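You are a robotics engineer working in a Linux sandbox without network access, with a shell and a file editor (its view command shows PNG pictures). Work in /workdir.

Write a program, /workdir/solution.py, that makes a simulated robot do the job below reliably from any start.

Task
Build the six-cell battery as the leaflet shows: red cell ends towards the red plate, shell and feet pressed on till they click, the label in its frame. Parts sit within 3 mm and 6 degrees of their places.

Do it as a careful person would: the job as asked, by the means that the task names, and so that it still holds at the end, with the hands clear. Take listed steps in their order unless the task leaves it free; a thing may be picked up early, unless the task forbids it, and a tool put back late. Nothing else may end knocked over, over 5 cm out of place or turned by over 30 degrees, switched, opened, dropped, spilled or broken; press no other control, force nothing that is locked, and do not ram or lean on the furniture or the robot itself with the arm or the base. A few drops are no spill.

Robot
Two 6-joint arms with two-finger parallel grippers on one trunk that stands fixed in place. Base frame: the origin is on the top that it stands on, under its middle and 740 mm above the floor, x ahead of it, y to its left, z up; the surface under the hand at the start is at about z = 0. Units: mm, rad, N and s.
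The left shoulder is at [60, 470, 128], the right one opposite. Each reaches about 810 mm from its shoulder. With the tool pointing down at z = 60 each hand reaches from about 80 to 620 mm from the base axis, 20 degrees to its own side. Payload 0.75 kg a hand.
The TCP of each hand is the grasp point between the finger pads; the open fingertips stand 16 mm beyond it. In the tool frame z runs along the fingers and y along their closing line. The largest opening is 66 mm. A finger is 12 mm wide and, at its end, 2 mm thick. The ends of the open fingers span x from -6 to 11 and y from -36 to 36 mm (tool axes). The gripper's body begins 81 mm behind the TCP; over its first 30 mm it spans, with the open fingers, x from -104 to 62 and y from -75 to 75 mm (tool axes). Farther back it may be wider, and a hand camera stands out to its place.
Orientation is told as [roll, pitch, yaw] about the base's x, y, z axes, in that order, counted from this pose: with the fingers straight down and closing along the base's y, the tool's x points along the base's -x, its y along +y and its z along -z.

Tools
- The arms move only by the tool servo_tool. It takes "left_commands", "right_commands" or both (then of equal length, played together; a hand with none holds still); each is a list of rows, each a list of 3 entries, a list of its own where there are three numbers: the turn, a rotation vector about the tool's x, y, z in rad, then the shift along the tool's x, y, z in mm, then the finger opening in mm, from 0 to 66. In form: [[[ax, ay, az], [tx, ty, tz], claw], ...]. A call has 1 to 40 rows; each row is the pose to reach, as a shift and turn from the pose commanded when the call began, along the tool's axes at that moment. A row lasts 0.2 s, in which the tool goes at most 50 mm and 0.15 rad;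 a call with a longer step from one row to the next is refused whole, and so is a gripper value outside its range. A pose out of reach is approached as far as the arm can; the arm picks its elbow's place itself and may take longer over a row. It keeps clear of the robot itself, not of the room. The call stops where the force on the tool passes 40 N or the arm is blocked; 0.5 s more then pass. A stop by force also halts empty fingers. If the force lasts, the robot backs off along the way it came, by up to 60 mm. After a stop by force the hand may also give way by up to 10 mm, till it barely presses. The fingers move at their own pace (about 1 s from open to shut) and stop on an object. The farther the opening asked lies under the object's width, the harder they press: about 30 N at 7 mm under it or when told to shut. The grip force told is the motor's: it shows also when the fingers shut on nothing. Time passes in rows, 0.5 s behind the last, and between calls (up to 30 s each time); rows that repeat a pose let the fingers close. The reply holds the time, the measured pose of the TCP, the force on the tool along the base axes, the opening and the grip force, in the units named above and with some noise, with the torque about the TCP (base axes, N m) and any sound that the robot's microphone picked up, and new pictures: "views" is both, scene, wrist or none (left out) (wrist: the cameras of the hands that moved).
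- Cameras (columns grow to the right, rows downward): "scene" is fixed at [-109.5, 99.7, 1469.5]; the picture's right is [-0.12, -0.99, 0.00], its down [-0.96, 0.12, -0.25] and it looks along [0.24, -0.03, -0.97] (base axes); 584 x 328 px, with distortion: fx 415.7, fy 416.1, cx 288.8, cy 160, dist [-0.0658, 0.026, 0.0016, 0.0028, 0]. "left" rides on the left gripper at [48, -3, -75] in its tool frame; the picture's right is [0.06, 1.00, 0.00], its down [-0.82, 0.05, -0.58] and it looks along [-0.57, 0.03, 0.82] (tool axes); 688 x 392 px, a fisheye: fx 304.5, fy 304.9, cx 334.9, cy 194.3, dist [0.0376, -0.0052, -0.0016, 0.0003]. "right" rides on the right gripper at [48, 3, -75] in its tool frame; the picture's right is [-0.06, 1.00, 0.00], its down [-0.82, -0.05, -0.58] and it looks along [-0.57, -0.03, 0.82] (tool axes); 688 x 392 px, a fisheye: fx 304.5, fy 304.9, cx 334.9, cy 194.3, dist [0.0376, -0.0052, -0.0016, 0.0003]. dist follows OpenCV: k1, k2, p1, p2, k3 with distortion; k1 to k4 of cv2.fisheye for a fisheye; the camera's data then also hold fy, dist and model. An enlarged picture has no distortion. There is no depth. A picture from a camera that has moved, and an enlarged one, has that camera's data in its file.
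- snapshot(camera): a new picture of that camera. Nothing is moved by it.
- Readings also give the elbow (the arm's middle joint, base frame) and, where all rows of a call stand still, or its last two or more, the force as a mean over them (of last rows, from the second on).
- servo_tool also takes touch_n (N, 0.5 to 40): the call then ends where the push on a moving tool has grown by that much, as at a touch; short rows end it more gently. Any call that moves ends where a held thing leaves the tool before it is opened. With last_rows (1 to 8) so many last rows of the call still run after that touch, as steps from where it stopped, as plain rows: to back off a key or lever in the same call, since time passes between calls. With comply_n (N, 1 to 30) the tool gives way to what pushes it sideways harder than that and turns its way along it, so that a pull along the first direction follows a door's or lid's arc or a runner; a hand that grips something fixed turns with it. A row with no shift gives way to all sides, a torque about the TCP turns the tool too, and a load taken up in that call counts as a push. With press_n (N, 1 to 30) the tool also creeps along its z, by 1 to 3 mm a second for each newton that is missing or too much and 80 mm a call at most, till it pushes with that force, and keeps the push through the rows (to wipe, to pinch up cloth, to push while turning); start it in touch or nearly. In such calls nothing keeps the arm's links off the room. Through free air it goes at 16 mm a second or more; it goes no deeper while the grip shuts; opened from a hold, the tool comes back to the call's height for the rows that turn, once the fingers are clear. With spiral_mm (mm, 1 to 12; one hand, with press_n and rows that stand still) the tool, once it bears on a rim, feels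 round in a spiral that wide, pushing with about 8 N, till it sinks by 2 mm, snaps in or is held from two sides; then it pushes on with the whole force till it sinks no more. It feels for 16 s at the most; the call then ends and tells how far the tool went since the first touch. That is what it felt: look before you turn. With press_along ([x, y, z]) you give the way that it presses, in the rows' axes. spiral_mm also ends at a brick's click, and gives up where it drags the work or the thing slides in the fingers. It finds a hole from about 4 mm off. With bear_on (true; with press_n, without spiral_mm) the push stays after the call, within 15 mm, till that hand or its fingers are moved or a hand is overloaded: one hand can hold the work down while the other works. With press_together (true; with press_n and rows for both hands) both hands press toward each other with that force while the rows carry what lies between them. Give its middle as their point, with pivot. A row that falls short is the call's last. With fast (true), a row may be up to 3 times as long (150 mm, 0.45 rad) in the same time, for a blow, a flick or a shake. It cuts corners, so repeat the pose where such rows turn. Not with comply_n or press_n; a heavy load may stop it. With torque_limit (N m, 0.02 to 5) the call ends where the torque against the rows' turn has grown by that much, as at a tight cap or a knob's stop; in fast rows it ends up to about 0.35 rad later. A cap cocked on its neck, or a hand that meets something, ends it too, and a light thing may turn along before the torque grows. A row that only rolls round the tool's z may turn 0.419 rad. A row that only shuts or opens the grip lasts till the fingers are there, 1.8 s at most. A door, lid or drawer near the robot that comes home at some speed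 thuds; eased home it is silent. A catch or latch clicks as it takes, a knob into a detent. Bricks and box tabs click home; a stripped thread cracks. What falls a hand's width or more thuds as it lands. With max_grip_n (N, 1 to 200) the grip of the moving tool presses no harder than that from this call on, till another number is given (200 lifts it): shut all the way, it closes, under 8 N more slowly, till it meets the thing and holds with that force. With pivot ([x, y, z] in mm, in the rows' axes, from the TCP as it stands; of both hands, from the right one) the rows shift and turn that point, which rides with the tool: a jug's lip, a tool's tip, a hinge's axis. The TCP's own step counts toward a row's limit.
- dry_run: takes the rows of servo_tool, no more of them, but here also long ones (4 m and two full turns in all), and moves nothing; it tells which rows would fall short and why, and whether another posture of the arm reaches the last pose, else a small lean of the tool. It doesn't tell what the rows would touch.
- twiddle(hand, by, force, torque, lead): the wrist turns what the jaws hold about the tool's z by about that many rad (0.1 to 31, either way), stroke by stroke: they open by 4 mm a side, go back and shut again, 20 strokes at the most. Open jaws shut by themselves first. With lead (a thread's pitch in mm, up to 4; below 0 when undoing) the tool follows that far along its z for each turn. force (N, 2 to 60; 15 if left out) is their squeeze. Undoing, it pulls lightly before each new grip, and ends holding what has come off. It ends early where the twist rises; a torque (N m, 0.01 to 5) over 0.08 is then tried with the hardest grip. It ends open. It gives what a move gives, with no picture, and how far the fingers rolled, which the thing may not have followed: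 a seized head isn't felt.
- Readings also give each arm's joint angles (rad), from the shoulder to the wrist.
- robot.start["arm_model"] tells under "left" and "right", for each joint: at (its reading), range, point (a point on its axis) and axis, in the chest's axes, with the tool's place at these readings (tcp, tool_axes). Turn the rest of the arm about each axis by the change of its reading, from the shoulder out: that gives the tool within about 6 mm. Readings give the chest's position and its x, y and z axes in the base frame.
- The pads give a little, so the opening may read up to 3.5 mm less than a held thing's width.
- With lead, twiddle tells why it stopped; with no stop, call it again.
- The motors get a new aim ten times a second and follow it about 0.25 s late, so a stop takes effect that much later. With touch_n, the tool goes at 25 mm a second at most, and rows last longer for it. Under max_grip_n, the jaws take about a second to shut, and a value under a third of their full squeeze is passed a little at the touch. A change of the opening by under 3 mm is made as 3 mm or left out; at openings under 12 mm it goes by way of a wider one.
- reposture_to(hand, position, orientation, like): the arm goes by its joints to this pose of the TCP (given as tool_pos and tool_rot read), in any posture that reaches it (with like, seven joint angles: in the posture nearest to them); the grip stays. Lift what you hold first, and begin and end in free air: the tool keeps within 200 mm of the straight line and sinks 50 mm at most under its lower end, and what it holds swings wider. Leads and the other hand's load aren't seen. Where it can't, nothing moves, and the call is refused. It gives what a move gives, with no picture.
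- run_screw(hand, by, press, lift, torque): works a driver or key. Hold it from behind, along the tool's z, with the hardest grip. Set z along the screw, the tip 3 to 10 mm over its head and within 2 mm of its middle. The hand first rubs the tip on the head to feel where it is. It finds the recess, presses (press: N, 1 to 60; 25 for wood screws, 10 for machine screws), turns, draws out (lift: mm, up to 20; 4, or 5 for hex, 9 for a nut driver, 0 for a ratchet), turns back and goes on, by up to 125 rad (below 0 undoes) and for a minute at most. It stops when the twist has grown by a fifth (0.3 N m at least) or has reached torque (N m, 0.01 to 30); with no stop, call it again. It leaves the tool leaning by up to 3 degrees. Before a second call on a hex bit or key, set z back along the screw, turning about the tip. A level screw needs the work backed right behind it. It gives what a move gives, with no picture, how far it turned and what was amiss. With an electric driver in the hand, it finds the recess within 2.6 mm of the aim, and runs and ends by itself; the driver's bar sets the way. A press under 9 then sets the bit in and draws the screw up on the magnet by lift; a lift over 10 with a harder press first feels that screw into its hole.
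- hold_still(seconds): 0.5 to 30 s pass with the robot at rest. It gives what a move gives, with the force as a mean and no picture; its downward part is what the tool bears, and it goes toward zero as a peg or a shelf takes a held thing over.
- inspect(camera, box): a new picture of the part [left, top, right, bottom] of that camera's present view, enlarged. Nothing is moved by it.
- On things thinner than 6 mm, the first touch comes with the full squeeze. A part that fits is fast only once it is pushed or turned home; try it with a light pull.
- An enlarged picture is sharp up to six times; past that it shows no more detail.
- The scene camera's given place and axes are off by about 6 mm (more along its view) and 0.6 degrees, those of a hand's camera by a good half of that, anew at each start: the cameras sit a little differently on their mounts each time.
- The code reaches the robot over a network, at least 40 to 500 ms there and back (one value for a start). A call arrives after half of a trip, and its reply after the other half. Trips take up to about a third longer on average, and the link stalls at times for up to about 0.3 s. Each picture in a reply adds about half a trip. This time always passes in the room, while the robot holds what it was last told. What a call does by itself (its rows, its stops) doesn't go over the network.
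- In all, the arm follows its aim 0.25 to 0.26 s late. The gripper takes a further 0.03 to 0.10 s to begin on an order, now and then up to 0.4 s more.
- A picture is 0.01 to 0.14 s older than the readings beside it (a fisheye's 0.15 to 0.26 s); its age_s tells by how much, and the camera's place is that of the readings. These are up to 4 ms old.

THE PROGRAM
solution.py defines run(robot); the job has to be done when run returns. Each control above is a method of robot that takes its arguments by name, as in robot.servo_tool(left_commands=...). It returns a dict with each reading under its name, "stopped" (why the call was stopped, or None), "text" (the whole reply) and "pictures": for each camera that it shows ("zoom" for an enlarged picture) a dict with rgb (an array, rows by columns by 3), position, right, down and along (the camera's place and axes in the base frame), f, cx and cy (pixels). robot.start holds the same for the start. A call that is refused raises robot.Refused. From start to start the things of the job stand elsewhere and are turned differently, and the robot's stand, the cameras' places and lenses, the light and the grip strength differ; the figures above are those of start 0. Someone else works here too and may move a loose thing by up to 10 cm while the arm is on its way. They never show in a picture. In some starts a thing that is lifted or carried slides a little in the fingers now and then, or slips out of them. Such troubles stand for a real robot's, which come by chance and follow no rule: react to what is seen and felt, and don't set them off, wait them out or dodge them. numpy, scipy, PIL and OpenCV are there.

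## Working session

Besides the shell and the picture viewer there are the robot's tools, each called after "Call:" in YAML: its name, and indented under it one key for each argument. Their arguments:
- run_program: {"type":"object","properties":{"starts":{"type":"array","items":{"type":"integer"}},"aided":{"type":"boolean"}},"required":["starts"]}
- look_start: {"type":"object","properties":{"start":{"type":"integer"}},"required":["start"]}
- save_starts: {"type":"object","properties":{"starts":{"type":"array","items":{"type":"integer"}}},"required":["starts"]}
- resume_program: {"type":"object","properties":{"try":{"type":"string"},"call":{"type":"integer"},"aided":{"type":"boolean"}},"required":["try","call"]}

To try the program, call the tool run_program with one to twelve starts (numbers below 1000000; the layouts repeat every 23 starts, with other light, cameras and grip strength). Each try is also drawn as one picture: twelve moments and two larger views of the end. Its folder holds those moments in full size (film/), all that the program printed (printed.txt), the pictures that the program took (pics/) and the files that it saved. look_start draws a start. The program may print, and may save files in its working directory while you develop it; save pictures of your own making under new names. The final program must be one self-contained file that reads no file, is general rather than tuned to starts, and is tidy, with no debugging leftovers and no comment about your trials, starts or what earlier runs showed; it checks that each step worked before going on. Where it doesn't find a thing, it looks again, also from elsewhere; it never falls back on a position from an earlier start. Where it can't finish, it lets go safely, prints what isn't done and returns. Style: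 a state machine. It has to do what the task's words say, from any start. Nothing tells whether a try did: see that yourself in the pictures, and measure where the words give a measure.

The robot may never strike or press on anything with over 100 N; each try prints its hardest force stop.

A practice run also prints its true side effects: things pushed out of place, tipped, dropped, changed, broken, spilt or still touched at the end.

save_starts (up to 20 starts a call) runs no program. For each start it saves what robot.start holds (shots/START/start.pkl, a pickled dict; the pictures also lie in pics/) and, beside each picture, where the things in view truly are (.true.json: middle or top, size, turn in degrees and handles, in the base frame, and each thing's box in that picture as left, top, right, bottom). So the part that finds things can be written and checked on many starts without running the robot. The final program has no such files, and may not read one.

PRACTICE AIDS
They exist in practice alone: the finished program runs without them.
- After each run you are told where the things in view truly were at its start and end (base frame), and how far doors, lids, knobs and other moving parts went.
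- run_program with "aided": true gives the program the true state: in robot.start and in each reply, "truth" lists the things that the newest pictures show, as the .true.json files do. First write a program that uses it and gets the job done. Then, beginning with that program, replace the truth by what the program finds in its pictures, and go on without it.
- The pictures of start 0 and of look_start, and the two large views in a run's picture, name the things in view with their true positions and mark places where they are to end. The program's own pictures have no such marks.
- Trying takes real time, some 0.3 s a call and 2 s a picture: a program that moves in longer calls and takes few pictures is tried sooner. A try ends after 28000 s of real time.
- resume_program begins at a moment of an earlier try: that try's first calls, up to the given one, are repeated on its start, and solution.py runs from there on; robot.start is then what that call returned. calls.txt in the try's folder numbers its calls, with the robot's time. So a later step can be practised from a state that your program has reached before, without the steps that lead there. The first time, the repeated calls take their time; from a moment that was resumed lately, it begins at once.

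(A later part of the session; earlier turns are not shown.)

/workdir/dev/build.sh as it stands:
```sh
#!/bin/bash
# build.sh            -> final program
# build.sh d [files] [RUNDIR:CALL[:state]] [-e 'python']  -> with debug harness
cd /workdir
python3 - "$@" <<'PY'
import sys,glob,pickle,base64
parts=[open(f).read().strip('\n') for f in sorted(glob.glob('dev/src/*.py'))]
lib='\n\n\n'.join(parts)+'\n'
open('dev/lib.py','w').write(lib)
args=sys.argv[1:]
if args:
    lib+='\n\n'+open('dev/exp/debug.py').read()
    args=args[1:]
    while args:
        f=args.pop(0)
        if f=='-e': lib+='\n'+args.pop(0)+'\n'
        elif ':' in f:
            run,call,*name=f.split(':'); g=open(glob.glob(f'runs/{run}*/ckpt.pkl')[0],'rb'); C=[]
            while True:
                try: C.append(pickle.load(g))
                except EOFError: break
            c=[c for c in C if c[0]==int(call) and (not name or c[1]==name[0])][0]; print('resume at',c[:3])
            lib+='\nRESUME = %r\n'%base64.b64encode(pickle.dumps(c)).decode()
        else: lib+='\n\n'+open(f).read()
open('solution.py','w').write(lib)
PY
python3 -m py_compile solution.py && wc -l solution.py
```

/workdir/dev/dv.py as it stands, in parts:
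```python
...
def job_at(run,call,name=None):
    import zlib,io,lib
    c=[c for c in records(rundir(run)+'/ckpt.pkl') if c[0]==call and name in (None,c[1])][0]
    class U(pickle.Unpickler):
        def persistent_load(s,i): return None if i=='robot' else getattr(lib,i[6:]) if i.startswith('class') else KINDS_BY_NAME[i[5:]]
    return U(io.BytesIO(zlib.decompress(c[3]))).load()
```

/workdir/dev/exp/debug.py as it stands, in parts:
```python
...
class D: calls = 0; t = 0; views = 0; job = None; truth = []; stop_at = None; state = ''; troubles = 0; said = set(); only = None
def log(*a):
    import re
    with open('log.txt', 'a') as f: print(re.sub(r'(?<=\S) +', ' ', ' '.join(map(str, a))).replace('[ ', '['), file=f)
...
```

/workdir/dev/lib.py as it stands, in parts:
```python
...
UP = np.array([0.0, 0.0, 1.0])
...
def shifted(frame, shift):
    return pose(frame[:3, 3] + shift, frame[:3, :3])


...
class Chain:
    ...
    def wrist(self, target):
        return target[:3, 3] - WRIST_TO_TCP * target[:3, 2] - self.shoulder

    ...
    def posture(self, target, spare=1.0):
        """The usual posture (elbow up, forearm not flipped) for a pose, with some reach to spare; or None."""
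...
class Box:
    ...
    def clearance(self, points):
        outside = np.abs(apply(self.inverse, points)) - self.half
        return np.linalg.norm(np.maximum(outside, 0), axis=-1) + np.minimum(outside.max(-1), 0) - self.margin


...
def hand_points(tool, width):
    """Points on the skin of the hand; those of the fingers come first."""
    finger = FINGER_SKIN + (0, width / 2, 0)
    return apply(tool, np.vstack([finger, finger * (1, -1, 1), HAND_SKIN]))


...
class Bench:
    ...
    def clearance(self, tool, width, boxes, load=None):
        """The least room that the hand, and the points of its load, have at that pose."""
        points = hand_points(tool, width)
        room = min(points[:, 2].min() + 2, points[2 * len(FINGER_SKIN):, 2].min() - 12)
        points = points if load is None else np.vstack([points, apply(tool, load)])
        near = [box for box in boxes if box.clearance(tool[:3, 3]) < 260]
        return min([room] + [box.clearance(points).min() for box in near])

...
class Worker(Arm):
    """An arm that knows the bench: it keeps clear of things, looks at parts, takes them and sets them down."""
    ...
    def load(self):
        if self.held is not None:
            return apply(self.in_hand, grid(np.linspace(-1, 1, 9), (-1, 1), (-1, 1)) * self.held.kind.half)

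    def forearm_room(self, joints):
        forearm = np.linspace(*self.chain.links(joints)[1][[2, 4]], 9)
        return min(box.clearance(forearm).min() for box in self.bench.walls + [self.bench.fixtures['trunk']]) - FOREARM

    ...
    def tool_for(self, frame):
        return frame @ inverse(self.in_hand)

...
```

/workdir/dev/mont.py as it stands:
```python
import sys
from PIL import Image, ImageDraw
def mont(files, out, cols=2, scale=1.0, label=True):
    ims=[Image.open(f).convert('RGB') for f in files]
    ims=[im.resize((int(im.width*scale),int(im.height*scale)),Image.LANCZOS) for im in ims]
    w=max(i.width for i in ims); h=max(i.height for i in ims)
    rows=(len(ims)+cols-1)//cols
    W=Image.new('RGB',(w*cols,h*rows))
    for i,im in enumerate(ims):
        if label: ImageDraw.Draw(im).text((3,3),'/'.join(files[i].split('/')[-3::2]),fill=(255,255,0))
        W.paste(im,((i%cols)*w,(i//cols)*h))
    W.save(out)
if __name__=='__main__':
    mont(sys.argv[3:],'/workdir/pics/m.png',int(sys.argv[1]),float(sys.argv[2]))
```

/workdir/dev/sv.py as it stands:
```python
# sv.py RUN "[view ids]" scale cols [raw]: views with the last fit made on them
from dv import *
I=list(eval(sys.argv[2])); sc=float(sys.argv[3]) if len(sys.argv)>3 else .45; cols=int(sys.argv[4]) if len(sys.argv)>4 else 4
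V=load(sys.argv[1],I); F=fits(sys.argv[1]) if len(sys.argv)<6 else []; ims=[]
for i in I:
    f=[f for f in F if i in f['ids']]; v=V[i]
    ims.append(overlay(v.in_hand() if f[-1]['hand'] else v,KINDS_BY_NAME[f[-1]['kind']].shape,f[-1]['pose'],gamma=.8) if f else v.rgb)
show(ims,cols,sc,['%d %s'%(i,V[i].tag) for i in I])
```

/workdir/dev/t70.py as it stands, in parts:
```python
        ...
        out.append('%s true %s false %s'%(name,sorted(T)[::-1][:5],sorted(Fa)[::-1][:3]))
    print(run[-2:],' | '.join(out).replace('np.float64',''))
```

Call:
run_program:
  starts: [100,101,102,103,104,105,106,107,108,109,110,111]
  aided: false

```text
start 100: the program ran to its end; ended at 2072 s after 971 calls; force stops 0; side effects: none; picture: runs/041_start100/film.png
truly, at the start (base frame, mm): round cell middle [264.0, 383.0, 13.0], turned 33.0 degrees; round cell middle [322.0, 84.0, 9.0], turned -66.0 degrees; round cell middle [115.0, 329.0, 9.0], turned -14.0 degrees; round cell middle [165.0, 150.0, 9.0], turned 101.0 degrees; round cell middle [91.0, 89.0, 9.0], turned -72.0 degrees; round cell middle [460.0, 208.0, 9.0], turned -76.0 degrees; black contact plate middle [382.0, 227.0, 15.0], turned -90.0 degrees; white contact plate middle [382.0, 327.0, 15.0], turned -90.0 degrees; white contact plate middle [382.0, 177.0, 15.0], turned -90.0 degrees; red contact plate middle [382.0, 277.0, 15.0], turned -90.0 degrees; green protection board middle [150.0, -117.0, 9.0], turned 174.0 degrees; yellow connector middle [466.0, -155.0, 9.0], turned 7.0 degrees; rating label middle [396.0, -53.0, 75.0], turned -100.0 degrees; upper shell middle [373.0, -468.0, 16.0], turned 49.0 degrees; rubber foot middle [592.0, -105.0, 4.0], turned 172.0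 degrees; rubber foot middle [156.0, -179.0, 4.0], turned -130.0 degrees
truly, at the end (base frame, mm): round cell middle [281.0, -120.0, 19.0], turned -90.0 degrees; round cell middle [282.0, -50.0, 19.0], turned -90.0 degrees; round cell middle [260.0, -119.0, 19.0], turned -90.0 degrees; green protection board middle [297.0, -20.0, 19.0], turned -90.0 degrees; rating label middle [276.0, -50.0, 32.0], turned 0.0 degrees; upper shell middle [275.0, -50.0, 26.0], turned 90.0 degrees; rubber foot middle [275.0, 40.0, 36.0], turned 170.0 degrees; rubber foot middle [275.0, -140.0, 36.0], turned -137.0 degrees; parts board middle [341.0, -360.0, 6.0], turned -89.0 degrees; parts board middle [310.0, 253.0, 7.0], turned -90.0 degrees; leaflet middle [573.0, 278.0, 133.0], turned -90.0 degrees; lower shell middle [275.0, -50.0, 15.0], turned -90.0 degrees; label feeder middle [433.0, -60.0, 38.0], turned -100.0 degrees
Trouble: the fingers missed the foot
The battery is built

start 101: the program ran to its end; ended at 2421 s after 970 calls; force stops 0; side effects: none; picture: runs/041_start101/film.png
truly, at the start (base frame, mm): round cell middle [222.0, 367.0, 9.0], turned -171.0 degrees; round cell middle [220.0, 82.0, 15.0], turned -15.0 degrees; round cell middle [163.0, -59.0, 9.0], turned -180.0 degrees; round cell middle [178.0, -152.0, 9.0], turned -72.0 degrees; round cell middle [374.0, -16.0, 9.0], turned -55.0 degrees; round cell middle [109.0, 332.0, 9.0], turned 152.0 degrees; black contact plate middle [377.0, 165.0, 15.0], turned -90.0 degrees; white contact plate middle [377.0, 265.0, 15.0], turned -90.0 degrees; white contact plate middle [377.0, 115.0, 15.0], turned -90.0 degrees; red contact plate middle [377.0, 215.0, 15.0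], turned -90.0 degrees; green protection board middle [138.0, -241.0, 9.0], turned -179.0 degrees; yellow connector middle [124.0, -362.0, 9.0], turned -12.0 degrees; rating label middle [464.0, -100.0, 75.0], turned -99.0 degrees; upper shell middle [460.0, -389.0, 15.0], turned 6.0 degrees; rubber foot middle [455.0, -219.0, 4.0], turned 66.0 degrees; rubber foot middle [265.0, -388.0, 10.0], turned 95.0 degrees
truly, at the end (base frame, mm): round cell middle [259.0, -100.0, 19.0], turned -90.0 degrees; round cell middle [259.0, -171.0, 19.0], turned -90.0 degrees; round cell middle [281.0, -171.0, 19.0], turned -90.0 degrees; round cell middle [281.0, -101.0, 19.0], turned -90.0 degrees; green protection board middle [296.0, -70.0, 19.0], turned -90.0 degrees; yellow connector middle [297.0, -170.0, 19.0], turned -90.0 degrees; rating label middle [275.0, -101.0, 32.0], turned 0.0 degrees; upper shell middle [275.0, -100.0, 26.0], turned 90.0 degrees; rubber foot middle [275.0, -10.0, 36.0], turned 75.0 degrees; rubber foot middle [275.0, -190.0, 36.0], turned 130.0 degrees; parts board middle [311.0, -401.0, 6.0], turned -88.0 degrees; parts board middle [305.0, 191.0, 7.0], turned -90.0 degrees; lower shell middle [275.0, -100.0, 15.0], turned -90.0 degrees; leaflet middle [584.0, 200.0, 133.0], turned -90.0 degrees; label feeder middle [502.0, -106.0, 38.0], turned -99.0 degrees
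The battery is built

start 102: the program ran to its end; ended at 1851 s after 776 calls; force stops 0; side effects: none; picture: runs/041_start102/film.png
truly, at the start (base frame, mm): round cell middle [101.0, 325.0, 9.0], turned -30.0 degrees; round cell middle [234.0, 300.0, 15.0], turned 22.0 degrees; round cell middle [65.0, 77.0, 9.0], turned 26.0 degrees; round cell middle [383.0, 483.0, 9.0], turned 107.0 degrees; round cell middle [368.0, 403.0, 15.0], turned -13.0 degrees; round cell middle [404.0, 113.0, 9.0], turned -85.0 degrees; black contact plate middle [377.0, 265.0, 15.0], turned -90.0 degrees; white contact plate middle [377.0, 365.0, 15.0], turned -90.0 degrees; white contact plate middle [377.0, 215.0, 15.0], turned -90.0 degrees; red contact plate middle [377.0, 315.0, 15.0], turned -90.0 degrees; green protection board middle [452.0, -127.0, 9.0], turned 43.0 degrees; yellow connector middle [415.0, -455.0, 15.0], turned 106.0 degrees; rating label middle [363.0, 0.0, 75.0], turned -88.0 degrees; upper shell middle [479.0, -316.0, 16.0], turned -38.0 degrees; rubber foot middle [191.0, -133.0, 4.0], turned -73.0 degrees; rubber foot middle [350.0, -391.0, 14.0], turned -107.0 degrees
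truly, at the end (base frame, mm): round cell middle [101.0, 325.0, 9.0], turned -30.0 degrees; round cell middle [169.0, 30.0, 9.0], turned -91.0 degrees; round cell middle [282.0, -72.0, 19.0], turned -90.0 degrees; round cell middle [368.0, 403.0, 15.0], turned -13.0 degrees; round cell middle [259.0, -71.0, 19.0], turned -90.0 degrees; black contact plate middle [271.0, 105.0, 19.0], turned -90.0 degrees; white contact plate middle [271.0, 35.0, 19.0], turned -90.0 degrees; white contact plate middle [271.0, -36.0, 19.0], turned -90.0 degrees; red contact plate middle [271.0, -106.0, 19.0], turned -90.0 degrees; green protection board middle [297.0, 29.0, 19.0], turned -90.0 degrees; yellow connector middle [297.0, -71.0, 19.0], turned 90.0 degrees; rating label middle [363.0, 0.0, 75.0], turned -88.0 degrees; upper shell middle [479.0, -316.0, 16.0], turned -38.0 degrees; rubber foot middle [191.0, -133.0, 4.0], turned -73.0 degrees; rubber foot middle [350.0, -391.0, 14.0], turned -107.0 degrees; parts board middle [305.0, 290.0, 7.0], turned -90.0 degrees
Trouble: the cell has slid too far in the fingers
Trouble: the cell has slid too far in the fingers
Trouble: the cell has slid too far in the fingers
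Trouble: the cell has slid too far in the fingers
Trouble: the cell has slid too far in the fingers
Trouble: the cell has slid too far in the fingers
Trouble: the cell has slid too far in the fingers
Not done: the cell of step 4
Not done: the cell of step 4
Not done: the cell of step 4
Not done: the cell of step 4
Not done: the upper shell of step 5
Not done: the foot of step 6
Not done: the foot of step 6
Not done: the label of step 7

start 103: the simulator could not run this start; take another

start 104: the simulator could not run this start; take another

start 105: the program ran to its end; ended at 1865 s after 876 calls; force stops 0; side effects: none; picture: runs/041_start105/film.png
truly, at the start (base frame, mm): round cell middle [223.0, 544.0, 9.0], turned -157.0 degrees; round cell middle [29.0, 166.0, 9.0], turned -144.0 degrees; round cell middle [381.0, 56.0, 9.0], turned -52.0 degrees; round cell middle [191.0, 37.0, 9.0], turned 69.0 degrees; round cell middle [117.0, 222.0, 9.0], turned 40.0 degrees; round cell middle [31.0, 273.0, 9.0], turned 83.0 degrees; black contact plate middle [398.0, 352.0, 15.0], turned -89.0 degrees; white contact plate middle [396.0, 452.0, 15.0], turned -89.0 degrees; white contact plate middle [400.0, 302.0, 15.0], turned -89.0 degrees; red contact plate middle [397.0, 402.0, 15.0], turned -89.0 degrees; green protection board middle [246.0, -235.0, 15.0], turned 179.0 degrees; yellow connector middle [126.0, -59.0, 9.0], turned -40.0 degrees; rating label middle [477.0, 73.0, 75.0], turned -78.0 degrees; upper shell middle [450.0, -286.0, 15.0], turned -148.0 degrees; rubber foot middle [387.0, 140.0, 4.0], turned 97.0 degrees; rubber foot middle [269.0, -107.0, 10.0], turned 173.0 degrees
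truly, at the end (base frame, mm): round cell middle [281.0, 99.0, 19.0], turned -90.0 degrees; round cell middle [259.0, 30.0, 19.0], turned -90.0 degrees; round cell middle [281.0, 29.0, 19.0], turned -90.0 degrees; round cell middle [260.0, 100.0, 19.0], turned -90.0 degrees; round cell middle [281.0, 170.0, 19.0], turned -90.0 degrees; green protection board middle [296.0, 129.0, 19.0], turned 90.0 degrees; yellow connector middle [297.0, 30.0, 19.0], turned -90.0 degrees; rating label middle [276.0, 99.0, 32.0], turned -180.0 degrees; upper shell middle [275.0, 100.0, 26.0], turned 90.0 degrees; rubber foot middle [275.0, 190.0, 36.0], turned 69.0 degrees; rubber foot middle [275.0, 10.0, 36.0], turned 172.0 degrees; parts board middle [326.0, 377.0, 7.0], turned -89.0 degrees; parts board middle [324.0, -196.0, 6.0], turned -104.0 degrees; leaflet middle [577.0, 412.0, 133.0], turned -93.0 degrees; lower shell middle [275.0, 100.0, 15.0], turned -90.0 degrees; label feeder middle [514.0, 81.0, 38.0], turned -78.0 degrees
The battery is built

start 106: the program ran to its end; ended at 3785 s after 1745 calls; force stops 0; side effects: none; picture: runs/041_start106/film.png
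truly, at the start (base frame, mm): round cell middle [62.0, 99.0, 9.0], turned 128.0 degrees; round cell middle [360.0, 21.0, 12.0], turned -71.0 degrees; round cell middle [466.0, 56.0, 9.0], turned 116.0 degrees; round cell middle [401.0, 343.0, 9.0], turned -40.0 degrees; round cell middle [281.0, 66.0, 15.0], turned -151.0 degrees; round cell middle [147.0, -82.0, 9.0], turned 105.0 degrees; black contact plate middle [391.0, 143.0, 15.0], turned -92.0 degrees; white contact plate middle [395.0, 242.0, 15.0], turned -92.0 degrees; white contact plate middle [390.0, 93.0, 15.0], turned -92.0 degrees; red contact plate middle [393.0, 192.0, 15.0], turned -92.0 degrees; green protection board middle [338.0, -591.0, 9.0], turned 150.0 degrees; yellow connector middle [291.0, -309.0, 15.0], turned 113.0 degrees; rating label middle [429.0, -93.0, 75.0], turned -107.0 degrees; upper shell middle [449.0, -290.0, 15.0], turned 37.0 degrees; rubber foot middle [137.0, -169.0, 4.0], turned 92.0 degrees; rubber foot middle [199.0, -175.0, 4.0], turned -24.0 degrees
truly, at the end (base frame, mm): round cell middle [259.0, -29.0, 19.0], turned -90.0 degrees; round cell middle [260.0, -171.0, 19.0], turned -90.0 degrees; round cell middle [282.0, -100.0, 19.0], turned -90.0 degrees; round cell middle [281.0, -30.0, 19.0], turned -90.0 degrees; round cell middle [260.0, -100.0, 19.0], turned -90.0 degrees; round cell middle [282.0, -171.0, 19.0], turned -90.0 degrees; black contact plate middle [270.0, 6.0, 19.0], turned -90.0 degrees; white contact plate middle [271.0, -64.0, 19.0], turned -90.0 degrees; white contact plate middle [271.0, -135.0, 19.0], turned 91.0 degrees; red contact plate middle [271.0, -205.0, 19.0], turned 90.0 degrees; green protection board middle [296.0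, -69.0, 19.0], turned -90.0 degrees; yellow connector middle [297.0, -170.0, 19.0], turned 91.0 degrees; rating label middle [429.0, -93.0, 75.0], turned -107.0 degrees; upper shell middle [404.0, -244.0, 53.0], turned 42.0 degrees; rubber foot middle [137.0, -169.0, 4.0], turned 92.0 degrees; rubber foot middle [199.0, -175.0, 4.0], turned -24.0 degrees
Trouble: stopped in row 13 (right hand): the held thing left the tool; the commanded pose is now the measured one
Trouble: no upper shell is found
Trouble: no upper shell is found
Trouble: no upper shell is found
Trouble: no upper shell is found
Trouble: no upper shell is found
Trouble: no upper shell is found
Trouble: no upper shell is found
Trouble: no upper shell is found
Trouble: no upper shell is found
Trouble: no upper shell is found
Trouble: no upper shell is found
Trouble: no upper shell is found
Trouble: no upper shell is found
Trouble: no upper shell is found
Not done: the upper shell of step 5
Not done: the foot of step 6
Not done: the foot of step 6
Not done: the label of step 7

start 107: the simulator could not run this start; take another

start 108: the program ran to its end; ended at 2095 s after 909 calls; force stops 0; side effects: none; picture: runs/041_start108/film.png
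truly, at the start (base frame, mm): round cell middle [54.0, 181.0, 9.0], turned 58.0 degrees; round cell middle [179.0, 217.0, 9.0], turned 139.0 degrees; round cell middle [402.0, 569.0, 9.0], turned 158.0 degrees; round cell middle [32.0, 258.0, 9.0], turned 150.0 degrees; round cell middle [410.0, 161.0, 9.0], turned 72.0 degrees; round cell middle [394.0, 200.0, 9.0], turned -164.0 degrees; black contact plate middle [377.0, 365.0, 15.0], turned -90.0 degrees; white contact plate middle [377.0, 465.0, 15.0], turned -90.0 degrees; white contact plate middle [377.0, 315.0, 15.0], turned -90.0 degrees; red contact plate middle [377.0, 415.0, 15.0], turned -90.0 degrees; green protection board middle [221.0, -203.0, 13.0], turned 8.0 degrees; yellow connector middle [375.0, -39.0, 12.0], turned 86.0 degrees; rating label middle [467.0, 58.0, 75.0], turned -96.0 degrees; upper shell middle [513.0, -208.0, 15.0], turned -152.0 degrees; rubber foot middle [316.0, -145.0, 10.0], turned 160.0 degrees; rubber foot middle [122.0, -177.0, 4.0], turned 113.0 degrees
truly, at the end (base frame, mm): round cell middle [260.0, 30.0, 19.0], turned -90.0 degrees; round cell middle [259.0, 100.0, 19.0], turned -89.0 degrees; round cell middle [281.0, 30.0, 19.0], turned -90.0 degrees; round cell middle [281.0, 101.0, 19.0], turned -90.0 degrees; yellow connector middle [297.0, 31.0, 19.0], turned 90.0 degrees; rating label middle [276.0, 101.0, 32.0], turned 180.0 degrees; upper shell middle [275.0, 100.0, 26.0], turned -90.0 degrees; rubber foot middle [275.0, 190.0, 36.0], turned -164.0 degrees; rubber foot middle [275.0, 10.0, 36.0], turned 102.0 degrees; parts board middle [305.0, 390.0, 7.0], turned -90.0 degrees; parts board middle [364.0, -192.0, 6.0], turned -88.0 degrees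; leaflet middle [583.0, 396.0, 133.0], turned -90.0 degrees; lower shell middle [275.0, 100.0, 15.0], turned -90.0 degrees
The battery is built

start 109: the simulator could not run this start; take another

start 110: the simulator could not run this start; take another

start 111: the program ran to its end; ended at 2175 s after 979 calls; force stops 0; side effects: none; picture: runs/041_start111/film.png
truly, at the start (base frame, mm): round cell middle [255.0, 238.0, 17.0], turned 85.0 degrees; round cell middle [118.0, 96.0, 9.0], turned -138.0 degrees; round cell middle [298.0, 346.0, 15.0], turned -20.0 degrees; round cell middle [405.0, 14.0, 9.0], turned 92.0 degrees; round cell middle [345.0, 32.0, 9.0], turned -70.0 degrees; round cell middle [142.0, -104.0, 9.0], turned -91.0 degrees; black contact plate middle [409.0, 189.0, 15.0], turned -97.0 degrees; white contact plate middle [422.0, 289.0, 15.0], turned -97.0 degrees; white contact plate middle [403.0, 140.0, 15.0], turned -97.0 degrees; red contact plate middle [416.0, 239.0, 15.0], turned -97.0 degrees; green protection board middle [49.0, -162.0, 9.0], turned -22.0 degrees; yellow connector middle [300.0, -420.0, 15.0], turned 73.0 degrees; rating label middle [453.0, -119.0, 75.0], turned -77.0 degrees; upper shell middle [466.0, -351.0, 16.0], turned -129.0 degrees; rubber foot middle [189.0, -101.0, 4.0], turned 114.0 degrees; rubber foot middle [288.0, -265.0, 10.0], turned -107.0 degrees
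truly, at the end (base frame, mm): round cell middle [259.0, -101.0, 19.0], turned -90.0 degrees; round cell middle [259.0, -171.0, 19.0], turned -90.0 degrees; round cell middle [281.0, -100.0, 19.0], turned -90.0 degrees; round cell middle [281.0, -171.0, 19.0], turned -90.0 degrees; green protection board middle [297.0, -70.0, 19.0], turned -90.0 degrees; yellow connector middle [297.0, -170.0, 19.0], turned 90.0 degrees; rating label middle [274.0, -101.0, 32.0], turned 0.0 degrees; upper shell middle [275.0, -100.0, 26.0], turned -90.0 degrees; rubber foot middle [275.0, -10.0, 36.0], turned 118.0 degrees; rubber foot middle [275.0, -190.0, 36.0], turned -81.0 degrees; parts board middle [353.0, -398.0, 6.0], turned -105.0 degrees; parts board middle [341.0, 223.0, 7.0], turned -97.0 degrees; lower shell middle [275.0, -100.0, 15.0], turned -90.0 degrees; leaflet middle [584.0, 200.0, 133.0], turned -90.0 degrees; label feeder middle [490.0, -110.0, 38.0], turned -77.0 degrees
Trouble: stopped in row 6 (right hand): the held thing left the tool; the commanded pose is now the measured one
The battery is built
```

```bash
cd /workdir; ls runs/041_start102 runs/041_start102/pics | head -20; ls runs/041_start102/pics | wc -l; sed -n 1,3p runs/041_start102/calls.txt | cut -c1-300; grep -n -i "left the tool" runs/041_start106/calls.txt | cut -c1-300
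```

```text
runs/041_start102:
calls.txt
film
film.png
pics
printed.txt
solution.py

runs/041_start102/pics:
000_left.json
000_left.png
000_right.json
000_right.png
000_scene.json
000_scene.png
006_right.json
006_right.png
008_right.json
008_right.png
011_right.json
266
1 1.4 s reposture_to
2 3.8 s servo_tool
3 4.8 s reposture_to
```

View /workdir/runs/041_start106/film.png

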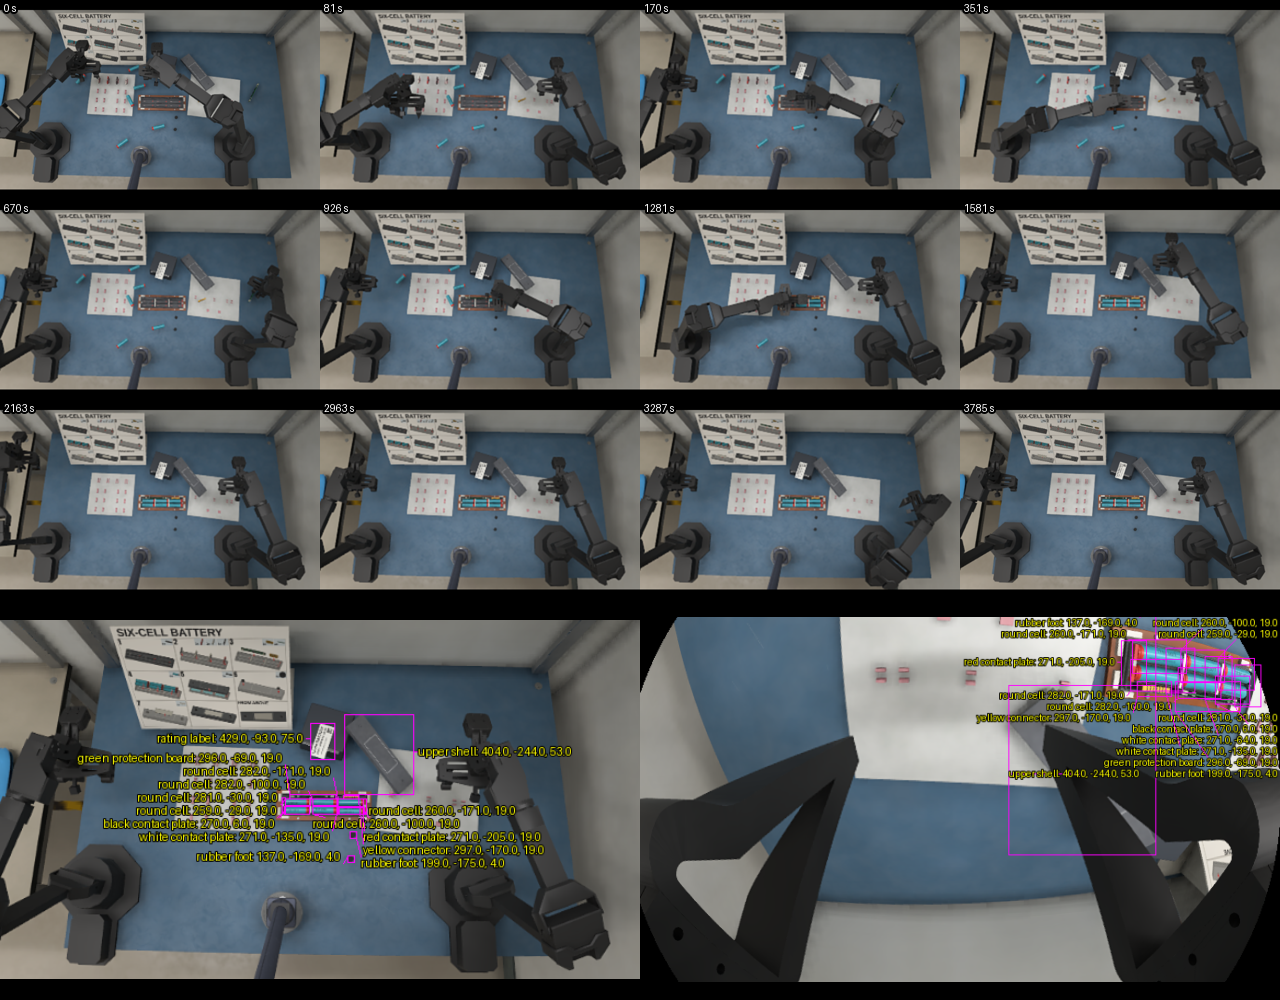

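```bash
cd /workdir; ls runs/041_start102/pics/*.png | tail -42 | xargs -n1 basename | tr '\n' ' '; python dev/mont.py 4 0.48 $(ls runs/041_start102/pics/*.png | tail -42 | head -12)
```

```text
577_zoom.png 580_zoom.png 589_zoom.png 593_zoom.png 612_zoom.png 615_zoom.png 618_zoom.png 621_zoom.png 633_zoom.png 636_zoom.png 645_zoom.png 648_zoom.png 651_zoom.png 654_zoom.png 663_zoom.png 666_zoom.png 680_zoom.png 683_zoom.png 687_zoom.png 691_zoom.png 699_zoom.png 702_zoom.png 725_zoom.png 728_zoom.png 731_zoom.png 734_zoom.png 745_zoom.png 748_zoom.png 766_zoom.png 769_zoom.png 772_zoom.png 775_zoom.png 785_zoom.png 788_zoom.png 801_zoom.png 804_zoom.png 807_zoom.png 810_zoom.png 819_zoom.png 822_zoom.png 834_zoom.png 837_zoom.png 
```

View /workdir/pics/m.png

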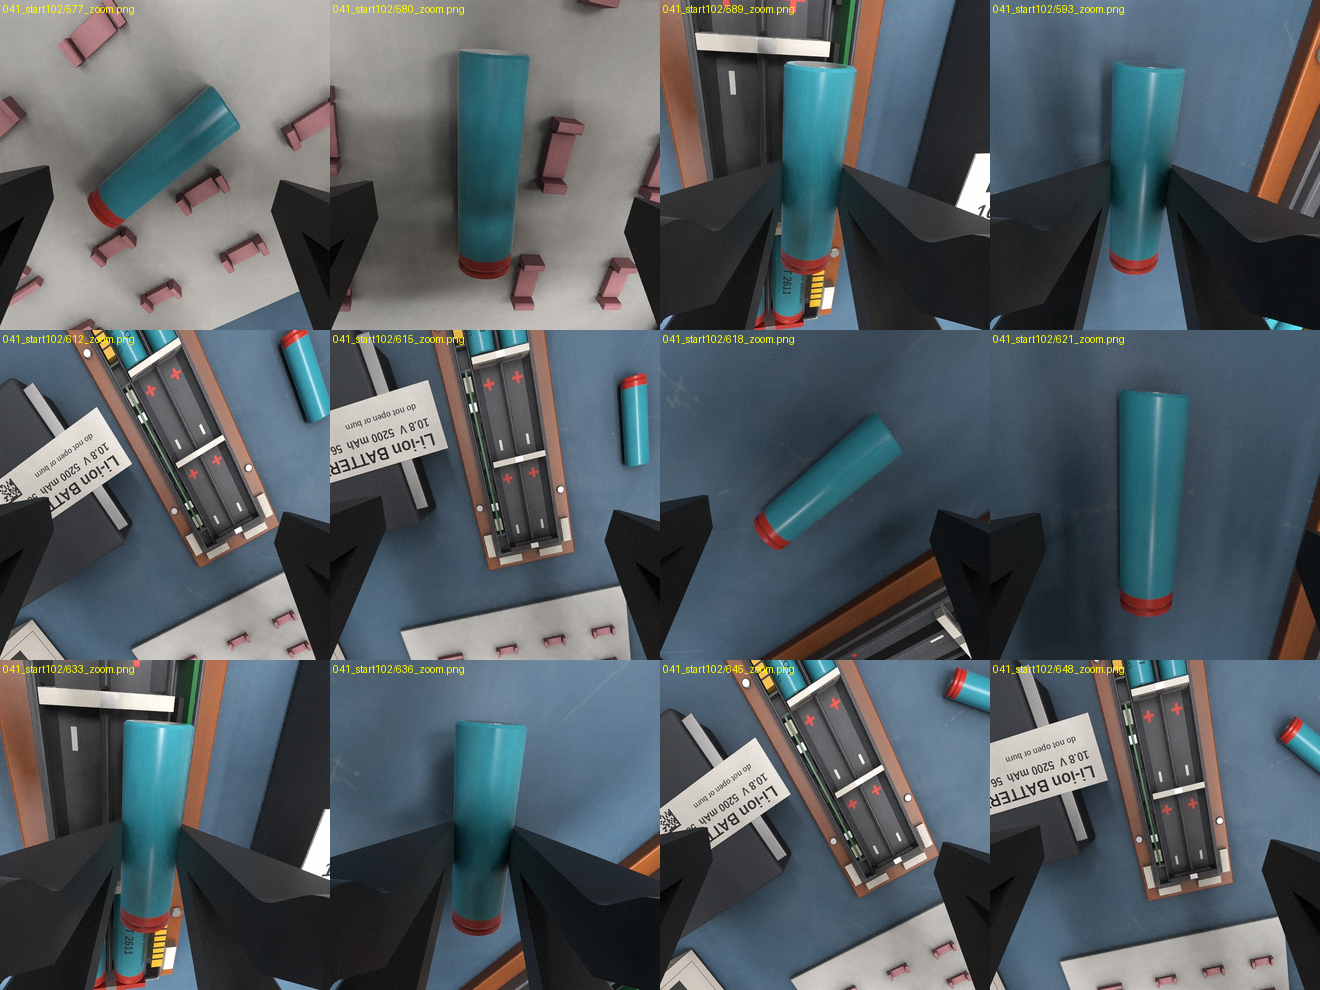

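```bash
cd /workdir; cat > /tmp/x1.py <<'EOF'
_ml = Worker.measure_load
def ml(self):
    frame = self.pose @ self.in_hand
    try: _ml(self)
    except Trouble:
        T = self.tool_for(frame); j = self.chain.posture(T, 0.0); P = hand_points(T, self.width)
        log('    guard', j, self.joints, None if j is None else self.forearm_room(j), {n: round(b.clearance(P).min(), 1) for n, b in self.bench.fixtures.items()}, np.linalg.norm(self.chain.wrist(T)))
        raise
Worker.measure_load = ml
def _stop(job, name):
    D.troubles += name == 'recover'
    return D.troubles > 2
D.stop_at = _stop
EOF
dev/build.sh d /tmp/x1.py
```

```text
2403 solution.py
```

Call:
run_program:
  starts: [102,106]
  aided: true

```text
start 102: the program ran to its end; ended at 2397 s after 1113 calls; force stops 0; side effects: none; picture: runs/042_start102/film.png
truly, at the start (base frame, mm): round cell middle [101.0, 325.0, 9.0], turned -30.0 degrees; round cell middle [234.0, 300.0, 15.0], turned 22.0 degrees; round cell middle [65.0, 77.0, 9.0], turned 26.0 degrees; round cell middle [383.0, 483.0, 9.0], turned 107.0 degrees; round cell middle [368.0, 403.0, 15.0], turned -13.0 degrees; round cell middle [404.0, 113.0, 9.0], turned -85.0 degrees; black contact plate middle [377.0, 265.0, 15.0], turned -90.0 degrees; white contact plate middle [377.0, 365.0, 15.0], turned -90.0 degrees; white contact plate middle [377.0, 215.0, 15.0], turned -90.0 degrees; red contact plate middle [377.0, 315.0, 15.0], turned -90.0 degrees; green protection board middle [452.0, -127.0, 9.0], turned 43.0 degrees; yellow connector middle [415.0, -455.0, 15.0], turned 106.0 degrees; rating label middle [363.0, 0.0, 75.0], turned -88.0 degrees; upper shell middle [479.0, -316.0, 16.0],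 turned -38.0 degrees; rubber foot middle [191.0, -133.0, 4.0], turned -73.0 degrees; rubber foot middle [350.0, -391.0, 14.0], turned -107.0 degrees
truly, at the end (base frame, mm): round cell middle [283.0, 1.0, 19.0], turned -90.0 degrees; round cell middle [283.0, -70.0, 19.0], turned -90.0 degrees; rating label middle [363.0, 0.0, 75.0], turned -88.0 degrees; upper shell middle [275.0, 0.0, 26.0], turned -90.0 degrees; rubber foot middle [275.0, 90.0, 36.0], turned -73.0 degrees; rubber foot middle [350.0, -391.0, 14.0], turned -107.0 degrees; parts board middle [305.0, 290.0, 7.0], turned -90.0 degrees; leaflet middle [584.0, 300.0, 133.0], turned -90.0 degrees; parts board middle [361.0, -333.0, 6.0], turned -90.0 degrees
Trouble: no foot is found
Trouble: no foot is found
Trouble: no foot is found

start 106: the program ran to its end; ended at 1779 s after 963 calls; force stops 0; side effects: none; picture: runs/042_start106/film.png
truly, at the start (base frame, mm): round cell middle [62.0, 99.0, 9.0], turned 128.0 degrees; round cell middle [360.0, 21.0, 12.0], turned -71.0 degrees; round cell middle [466.0, 56.0, 9.0], turned 116.0 degrees; round cell middle [401.0, 343.0, 9.0], turned -40.0 degrees; round cell middle [281.0, 66.0, 15.0], turned -151.0 degrees; round cell middle [147.0, -82.0, 9.0], turned 105.0 degrees; black contact plate middle [391.0, 143.0, 15.0], turned -92.0 degrees; white contact plate middle [395.0, 242.0, 15.0], turned -92.0 degrees; white contact plate middle [390.0, 93.0, 15.0], turned -92.0 degrees; red contact plate middle [393.0, 192.0, 15.0], turned -92.0 degrees; green protection board middle [338.0, -591.0, 9.0], turned 150.0 degrees; yellow connector middle [291.0, -309.0, 15.0], turned 113.0 degrees; rating label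 middle [429.0, -93.0, 75.0], turned -107.0 degrees; upper shell middle [449.0, -290.0, 15.0], turned 37.0 degrees; rubber foot middle [137.0, -169.0, 4.0], turned 92.0 degrees; rubber foot middle [199.0, -175.0, 4.0], turned -24.0 degrees
truly, at the end (base frame, mm): round cell middle [260.0, -29.0, 19.0], turned -90.0 degrees; round cell middle [260.0, -171.0, 19.0], turned -90.0 degrees; round cell middle [259.0, -101.0, 19.0], turned -90.0 degrees; round cell middle [282.0, -171.0, 19.0], turned -90.0 degrees; yellow connector middle [297.0, -171.0, 19.0], turned 90.0 degrees; rating label middle [275.0, -101.0, 32.0], turned 0.0 degrees; upper shell middle [275.0, -100.0, 26.0], turned 90.0 degrees; rubber foot middle [275.0, -10.0, 36.0], turned 77.0 degrees; rubber foot middle [275.0, -190.0, 36.0], turned -25.0 degrees; parts board middle [311.0, -379.0, 6.0], turned -97.0 degrees; parts board middle [320.0, 170.0, 7.0], turned -92.0 degrees; lower shell middle [275.0, -100.0, 15.0], turned -90.0 degrees; leaflet middle [584.0, 200.0, 133.0], turned -90.0 degrees; label feeder middle [466.0, -104.0, 38.0], turned -107.0 degrees
The battery is built
calls 963 t 1779.3 cpu 96
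```

```bash
cd /workdir; cp dev/solution_v041.py solution.py; grep -n "jig \|parts \|guard\|!!" runs/042_start102/log.txt | cut -c1-330; grep -n "cell \[0. 7.\]" -A12 runs/042_start102/log.txt | cut -c1-150 | head -30
```

```text
1:#0 t0 cpu0 find_jig 
4:    jig [273.5 1.5 0. ] -89.23 views [9, 8] fingers [2, 2] med 0.14 rms 0.23
6:    parts label 1.07 (362 3), black plate 0.91 (372 269), red plate 0.86 (371 320), board 0.69 (451 -123), connector 0.97 (420 -452), cell 1.07 (62 74), cell 0.96 (95 324), cell 1.12 (228 301), cell 1.14 (402 116), cell 1.06 (361 405), cell 1.09 (375 486), upper shell 1.22 (481 -310), foot 1.21 (191 -132), foot 1.16 (354 -387)
8:    jig [273.6 1.5 0. ] -89.23 views [15, 14] fingers [2, 2] med 0.15 rms 0.30
31:    parts label 1.07 (362 3), red plate 0.86 (371 320), board 0.69 (451 -123), connector 0.97 (420 -452), cell 1.07 (62 74), cell 0.96 (95 324), cell 1.12 (228 301), cell 1.14 (402 116), cell 1.06 (361 405), cell 1.09 (375 486), upper shell 1.22 (481 -310), foot 1.21 (191 -132), foot 1.16 (354 -387), white plate 0.97 (374 217
351:  !! Trouble('no foot is found') <- search
354:    parts label 1.07 (362 3), foot 1.03 (355 -388) | leaflet True
359:  !! Trouble('no foot is found') <- search
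362:    parts label 1.07 (362 3), foot 1.02 (355 -388) | leaflet True
367:  !! Trouble('no foot is found') <- search
214:#499 t1043 cpu68 fetch cell [0. 7.]
215-    plan left 0.3 at [228.7 301.5 12.2] hold [0. 0.6 -2.9] lean 0.20 roll 0.00 
216-    fit locate v[90] 1.24 (0.76 0.99) moved [1.3 -1.1 3. -0. 0.2 -0.2] vs truth [-5.5 1.8 -0. ] tilt 170
217-    plan left 0.3 at [228.5 301.8 15. ] hold [0. 0.6 -2.9] lean 0.20 roll 0.00 
218-    fit fetch v[90, 91] 1.07 (0.57 1.00) moved [-0.2 -0.6 1.2 -0. 1.8 0.7] each ['1.19', '0.96'] vs truth [-5.4 1.1 1.2] tilt 170
219-    grip l 27.0 -> 27.1
220-    settle l [-0.6 0.3 0.3 0.1 0.1 -0.2] #507
221-    settle l [-0.5 -0. 0.6 -0.1 0.1 -0. ] #510
222-    grip l 0 -> 16.8
223:#512 t1070 cpu70 insert cell [0. 7.]
224-    fit measure_load v[92] 1.12 (0.62 1.00) moved [0.6 0.1 -0.5 0. 0.9 0.3]
225-    fit measure_load v[92] 1.12 (0.62 1.00) moved [0.6 0.1 -0.5 0. 0.9 0.3]
226-    settle l [0.1 -0.1 0.7 -0.3 -0.1 -0.2] #518
227-    descend [0.1 -0.3 -0.9] F [-0.7 0.9 -1. ] #521
228-    descend [-0.4 -0. -2.3] F [-0.6 -0.1 -0.7] #525
229-    grip l 20.8 -> 20.8
230:#528 t1100 cpu71 check cell [0. 7.]
231-    grip l 48 -> 47.9
232-    fit check v[93, 94] 1.06 (0.59 0.97) moved [-0.9 0.4 2. 0. 2.7 0.7] each ['1.06', '1.09'] vs truth [-1. 2.5 2. ] tilt 177
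233:#533 t1109 cpu72 press cell [0. 7.]
234-    grip l 12 -> 11.6
235-    settle l [0.4 -0.3 1.7 0.1 0.1 0.1] #535
236-    descend [0.3 -0.1 -0.4] F [-0.8 3.5 -0.9] #540
237-#541 t1127 cpu72 fetch cell [0. -15.]
238-    plan left 6.7 at [95.7 324.1 9.3] hold [7. 0. -2.4] lean 0.15 roll 0.40 
239-    fit locate v[95] 1.24 (0.75 0.99) moved [0.8 -0.2 -0.9 -0. -0.2 -0.4] vs truth [-4.7 -1.5 -0.6] tilt 0
240-    plan left 7.5 at [96.3 323.5 8.4] hold [7. 0. -2.4] lean 0.15 roll 0.40 
241-    fit fetch v[95, 96] 1.16 (0.67 1.00) moved [-0.1 0. 0.3 0. 0.1 0.3] each ['1.22', '1.10'] vs truth [-4.8 -1.4 -0.3] tilt 0
242-    grip l 27.0 -> 27.1
243-    settle l [0.5 -0.6 -0.6 0.1 0.1 -0. ] #549
```

```bash
cd /workdir; sed -n 338,368p runs/042_start102/log.txt | cut -c1-170; cat > dev/t90.py <<'EOF'
from dv import *
J=job_at('042_start102',int(sys.argv[1]),'insert'); a=J.arm; B=J.bench
print(a.side,a.joints,a.chain.limits.T)
for h in (32,24,15,9):
    T=shifted(a.tool_for(J.goal),UP*h); j=a.chain.posture(T,0.0); P=hand_points(T,a.width)
    print(h,j,np.linalg.norm(a.chain.wrist(T)),a.forearm_room(j),{n:round(b.clearance(P).min(),1) for n,b in B.fixtures.items()})
EOF
cd dev; python t90.py 512 | sed 's/np.float64//g'
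```

```text
    fit measure_load v[117] 1.09 (0.63 0.92) moved [0.1 0.1 -0.5 -0. -0.5 0. ]
    fit measure_load v[117] 1.09 (0.63 0.92) moved [0.3 0.1 -0.6 -0. -0.6 0. ]
    settle r [0.3 0.2 0.8 -0. -0.2 -0. ] #732
      #745 servo_tool: heard: snap
    descend [0.4 0.9 0.2] F [-0.6 -0.1 12.6] #745
    grip r 20.9 -> 21.1
#747 t1549 cpu94 check foot [-90. 0.5]
    fit check v[118, 119] 1.21 (0.71 1.00) moved [0.7 0.2 1.1 0.4 0.7 -0. ] each ['1.23', '1.20'] vs truth [-1.9 2.1 0.1] tilt 0
#752 t1556 cpu95 click foot [-90. 0.5]
#752 t1556 cpu95 fetch foot [90. 0.5]
    plan right 0.0 at [354.6 -387.8 8.1] hold [0. 0. -2.] lean 0.00 roll 0.00 
    fit locate v[120] 0.69 (0.30 0.86) moved [0. -1.3 6.6 -3.3 1. -4.3] vs truth [4.8 1.5 0.6] tilt 34
#755 t1566 cpu97 search foot [90. 0.5]
  !! Trouble('no foot is found') <- search
#835 t1752 cpu107 recover foot [90. 0.5]
#835 t1752 cpu107 search foot [90. 0.5]
    parts label 1.07 (362 3), foot 1.03 (355 -388) | leaflet True
#891 t1883 cpu115 fetch foot [90. 0.5]
    plan right 0.0 at [355.2 -388.6 6.7] hold [0. 0. -2.] lean 0.00 roll 0.00 
    fit locate v[165] 0.91 (0.49 0.94) moved [0.6 -0.3 5.8 -1.5 21.4 3.2] vs truth [5.4 3.3 -1.5] tilt 34
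#894 t1888 cpu116 search foot [90. 0.5]
  !! Trouble('no foot is found') <- search
#974 t2074 cpu126 recover foot [90. 0.5]
#974 t2074 cpu126 search foot [90. 0.5]
    parts label 1.07 (362 3), foot 1.02 (355 -388) | leaflet True
#1030 t2206 cpu134 fetch foot [90. 0.5]
    plan right 0.0 at [355.6 -388.3 6. ] hold [0. 0. -2.] lean 0.00 roll 0.00 
    fit locate v[210] 0.75 (0.29 1.00) moved [-0.5 -0.6 7.8 -0.3 -4.5 -0.4] vs truth [4.6 1.7 -0.2] tilt 34
#1033 t2211 cpu135 search foot [90. 0.5]
  !! Trouble('no foot is found') <- search
#1113 t2397 cpu147 recover foot [90. 0.5]
left [ 0.84 -0.06  2.26 -0.08  1.11  1.25] [[-3.05 -1.82  0.03 -3.05 -1.83 -3.05]
 [ 3.05  1.22  3.11  3.05  2.2   3.05]]
32 [ 1.24  0.6   1.24 -0.24  1.2  -0.27] 523.2873782175146 138.90867375821148 {'trunk': (138.9), 'flange': (171.5), 'left plate': (343.0), 'left base': (328.5), 'right plate': (295.1), 'right base': (272.8), 'leaflet': (205.1), 'stand': (212.2), 'dispenser': (42.4), 'peel bar': (39.9), 'overhang': (13.9)}
24 [ 1.24  0.61  1.26 -0.25  1.18 -0.27] 521.3418509597502 138.93631541651303 {'trunk': (138.9), 'flange': (166.7), 'left plate': (340.6), 'left base': (328.1), 'right plate': (291.7), 'right base': (272.1), 'leaflet': (201.4), 'stand': (207.2), 'dispenser': (40.4), 'peel bar': (38.0), 'overhang': (12.2)}
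15 [ 1.24  0.62  1.27 -0.25  1.16 -0.26] 519.2917547896981 138.97038159289067 {'trunk': (138.9), 'flange': (161.7), 'left plate': (338.0), 'left base': (327.9), 'right plate': (288.1), 'right base': (270.9), 'leaflet': (197.2), 'stand': (201.9), 'dispenser': (38.4), 'peel bar': (35.9), 'overhang': (9.9)}
9 [ 1.24  0.63  1.28 -0.25  1.14 -0.26] 518.0073943611688 138.99487195393695 {'trunk': (138.9), 'flange': (158.5), 'left plate': (336.4), 'left base': (327.9), 'right plate': (285.8), 'right base': (270.2), 'leaflet': (194.4), 'stand': (198.4), 'dispenser': (36.8), 'peel bar': (34.5), 'overhang': (8.8)}
```

```bash
cd /workdir; ls -d runs/*start10 runs/*start33 runs/*start56 runs/*start79 2>/dev/null; for d in $(ls -d runs/*start10); do grep -A9 "fetch foot" $d/log.txt 2>/dev/null | grep "plan\|locate\|fetch\|grip\|!!" | cut -c1-150 | head -24; done; cd dev; python sv.py 042_start102 "[120,165,210]" 0.62 3; python - <<'EOF'
import pickle
A=pickle.load(open('layouts.pkl','rb'))
for n,L in A.items():
    print(n,[(t['name'].split()[-1][:5],t['tilt'],t['centre'][2]) for t in L if t['tilt']>4 and t['tilt']<176 and not 'cell' in t['name']])
EOF
```

```text
runs/006_start10
runs/013_start10
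runs/024_start10
0 [('shell', 5, 16.0)]
1 [('conne', 12, 12.0)]
2 []
3 [('board', 6, 13.0)]
4 []
5 []
6 [('board', 90, 3.0)]
7 [('board', 95, 7.0)]
8 []
9 []
10 [('foot', 34, 14.0)]
11 []
12 [('foot', 24, 13.0)]
13 []
14 []
15 []
16 [('conne', 10, 12.0)]
17 [('shell', 5, 15.0)]
18 [('board', 5, 13.0)]
19 []
20 [('conne', 9, 12.0)]
21 []
22 []
```

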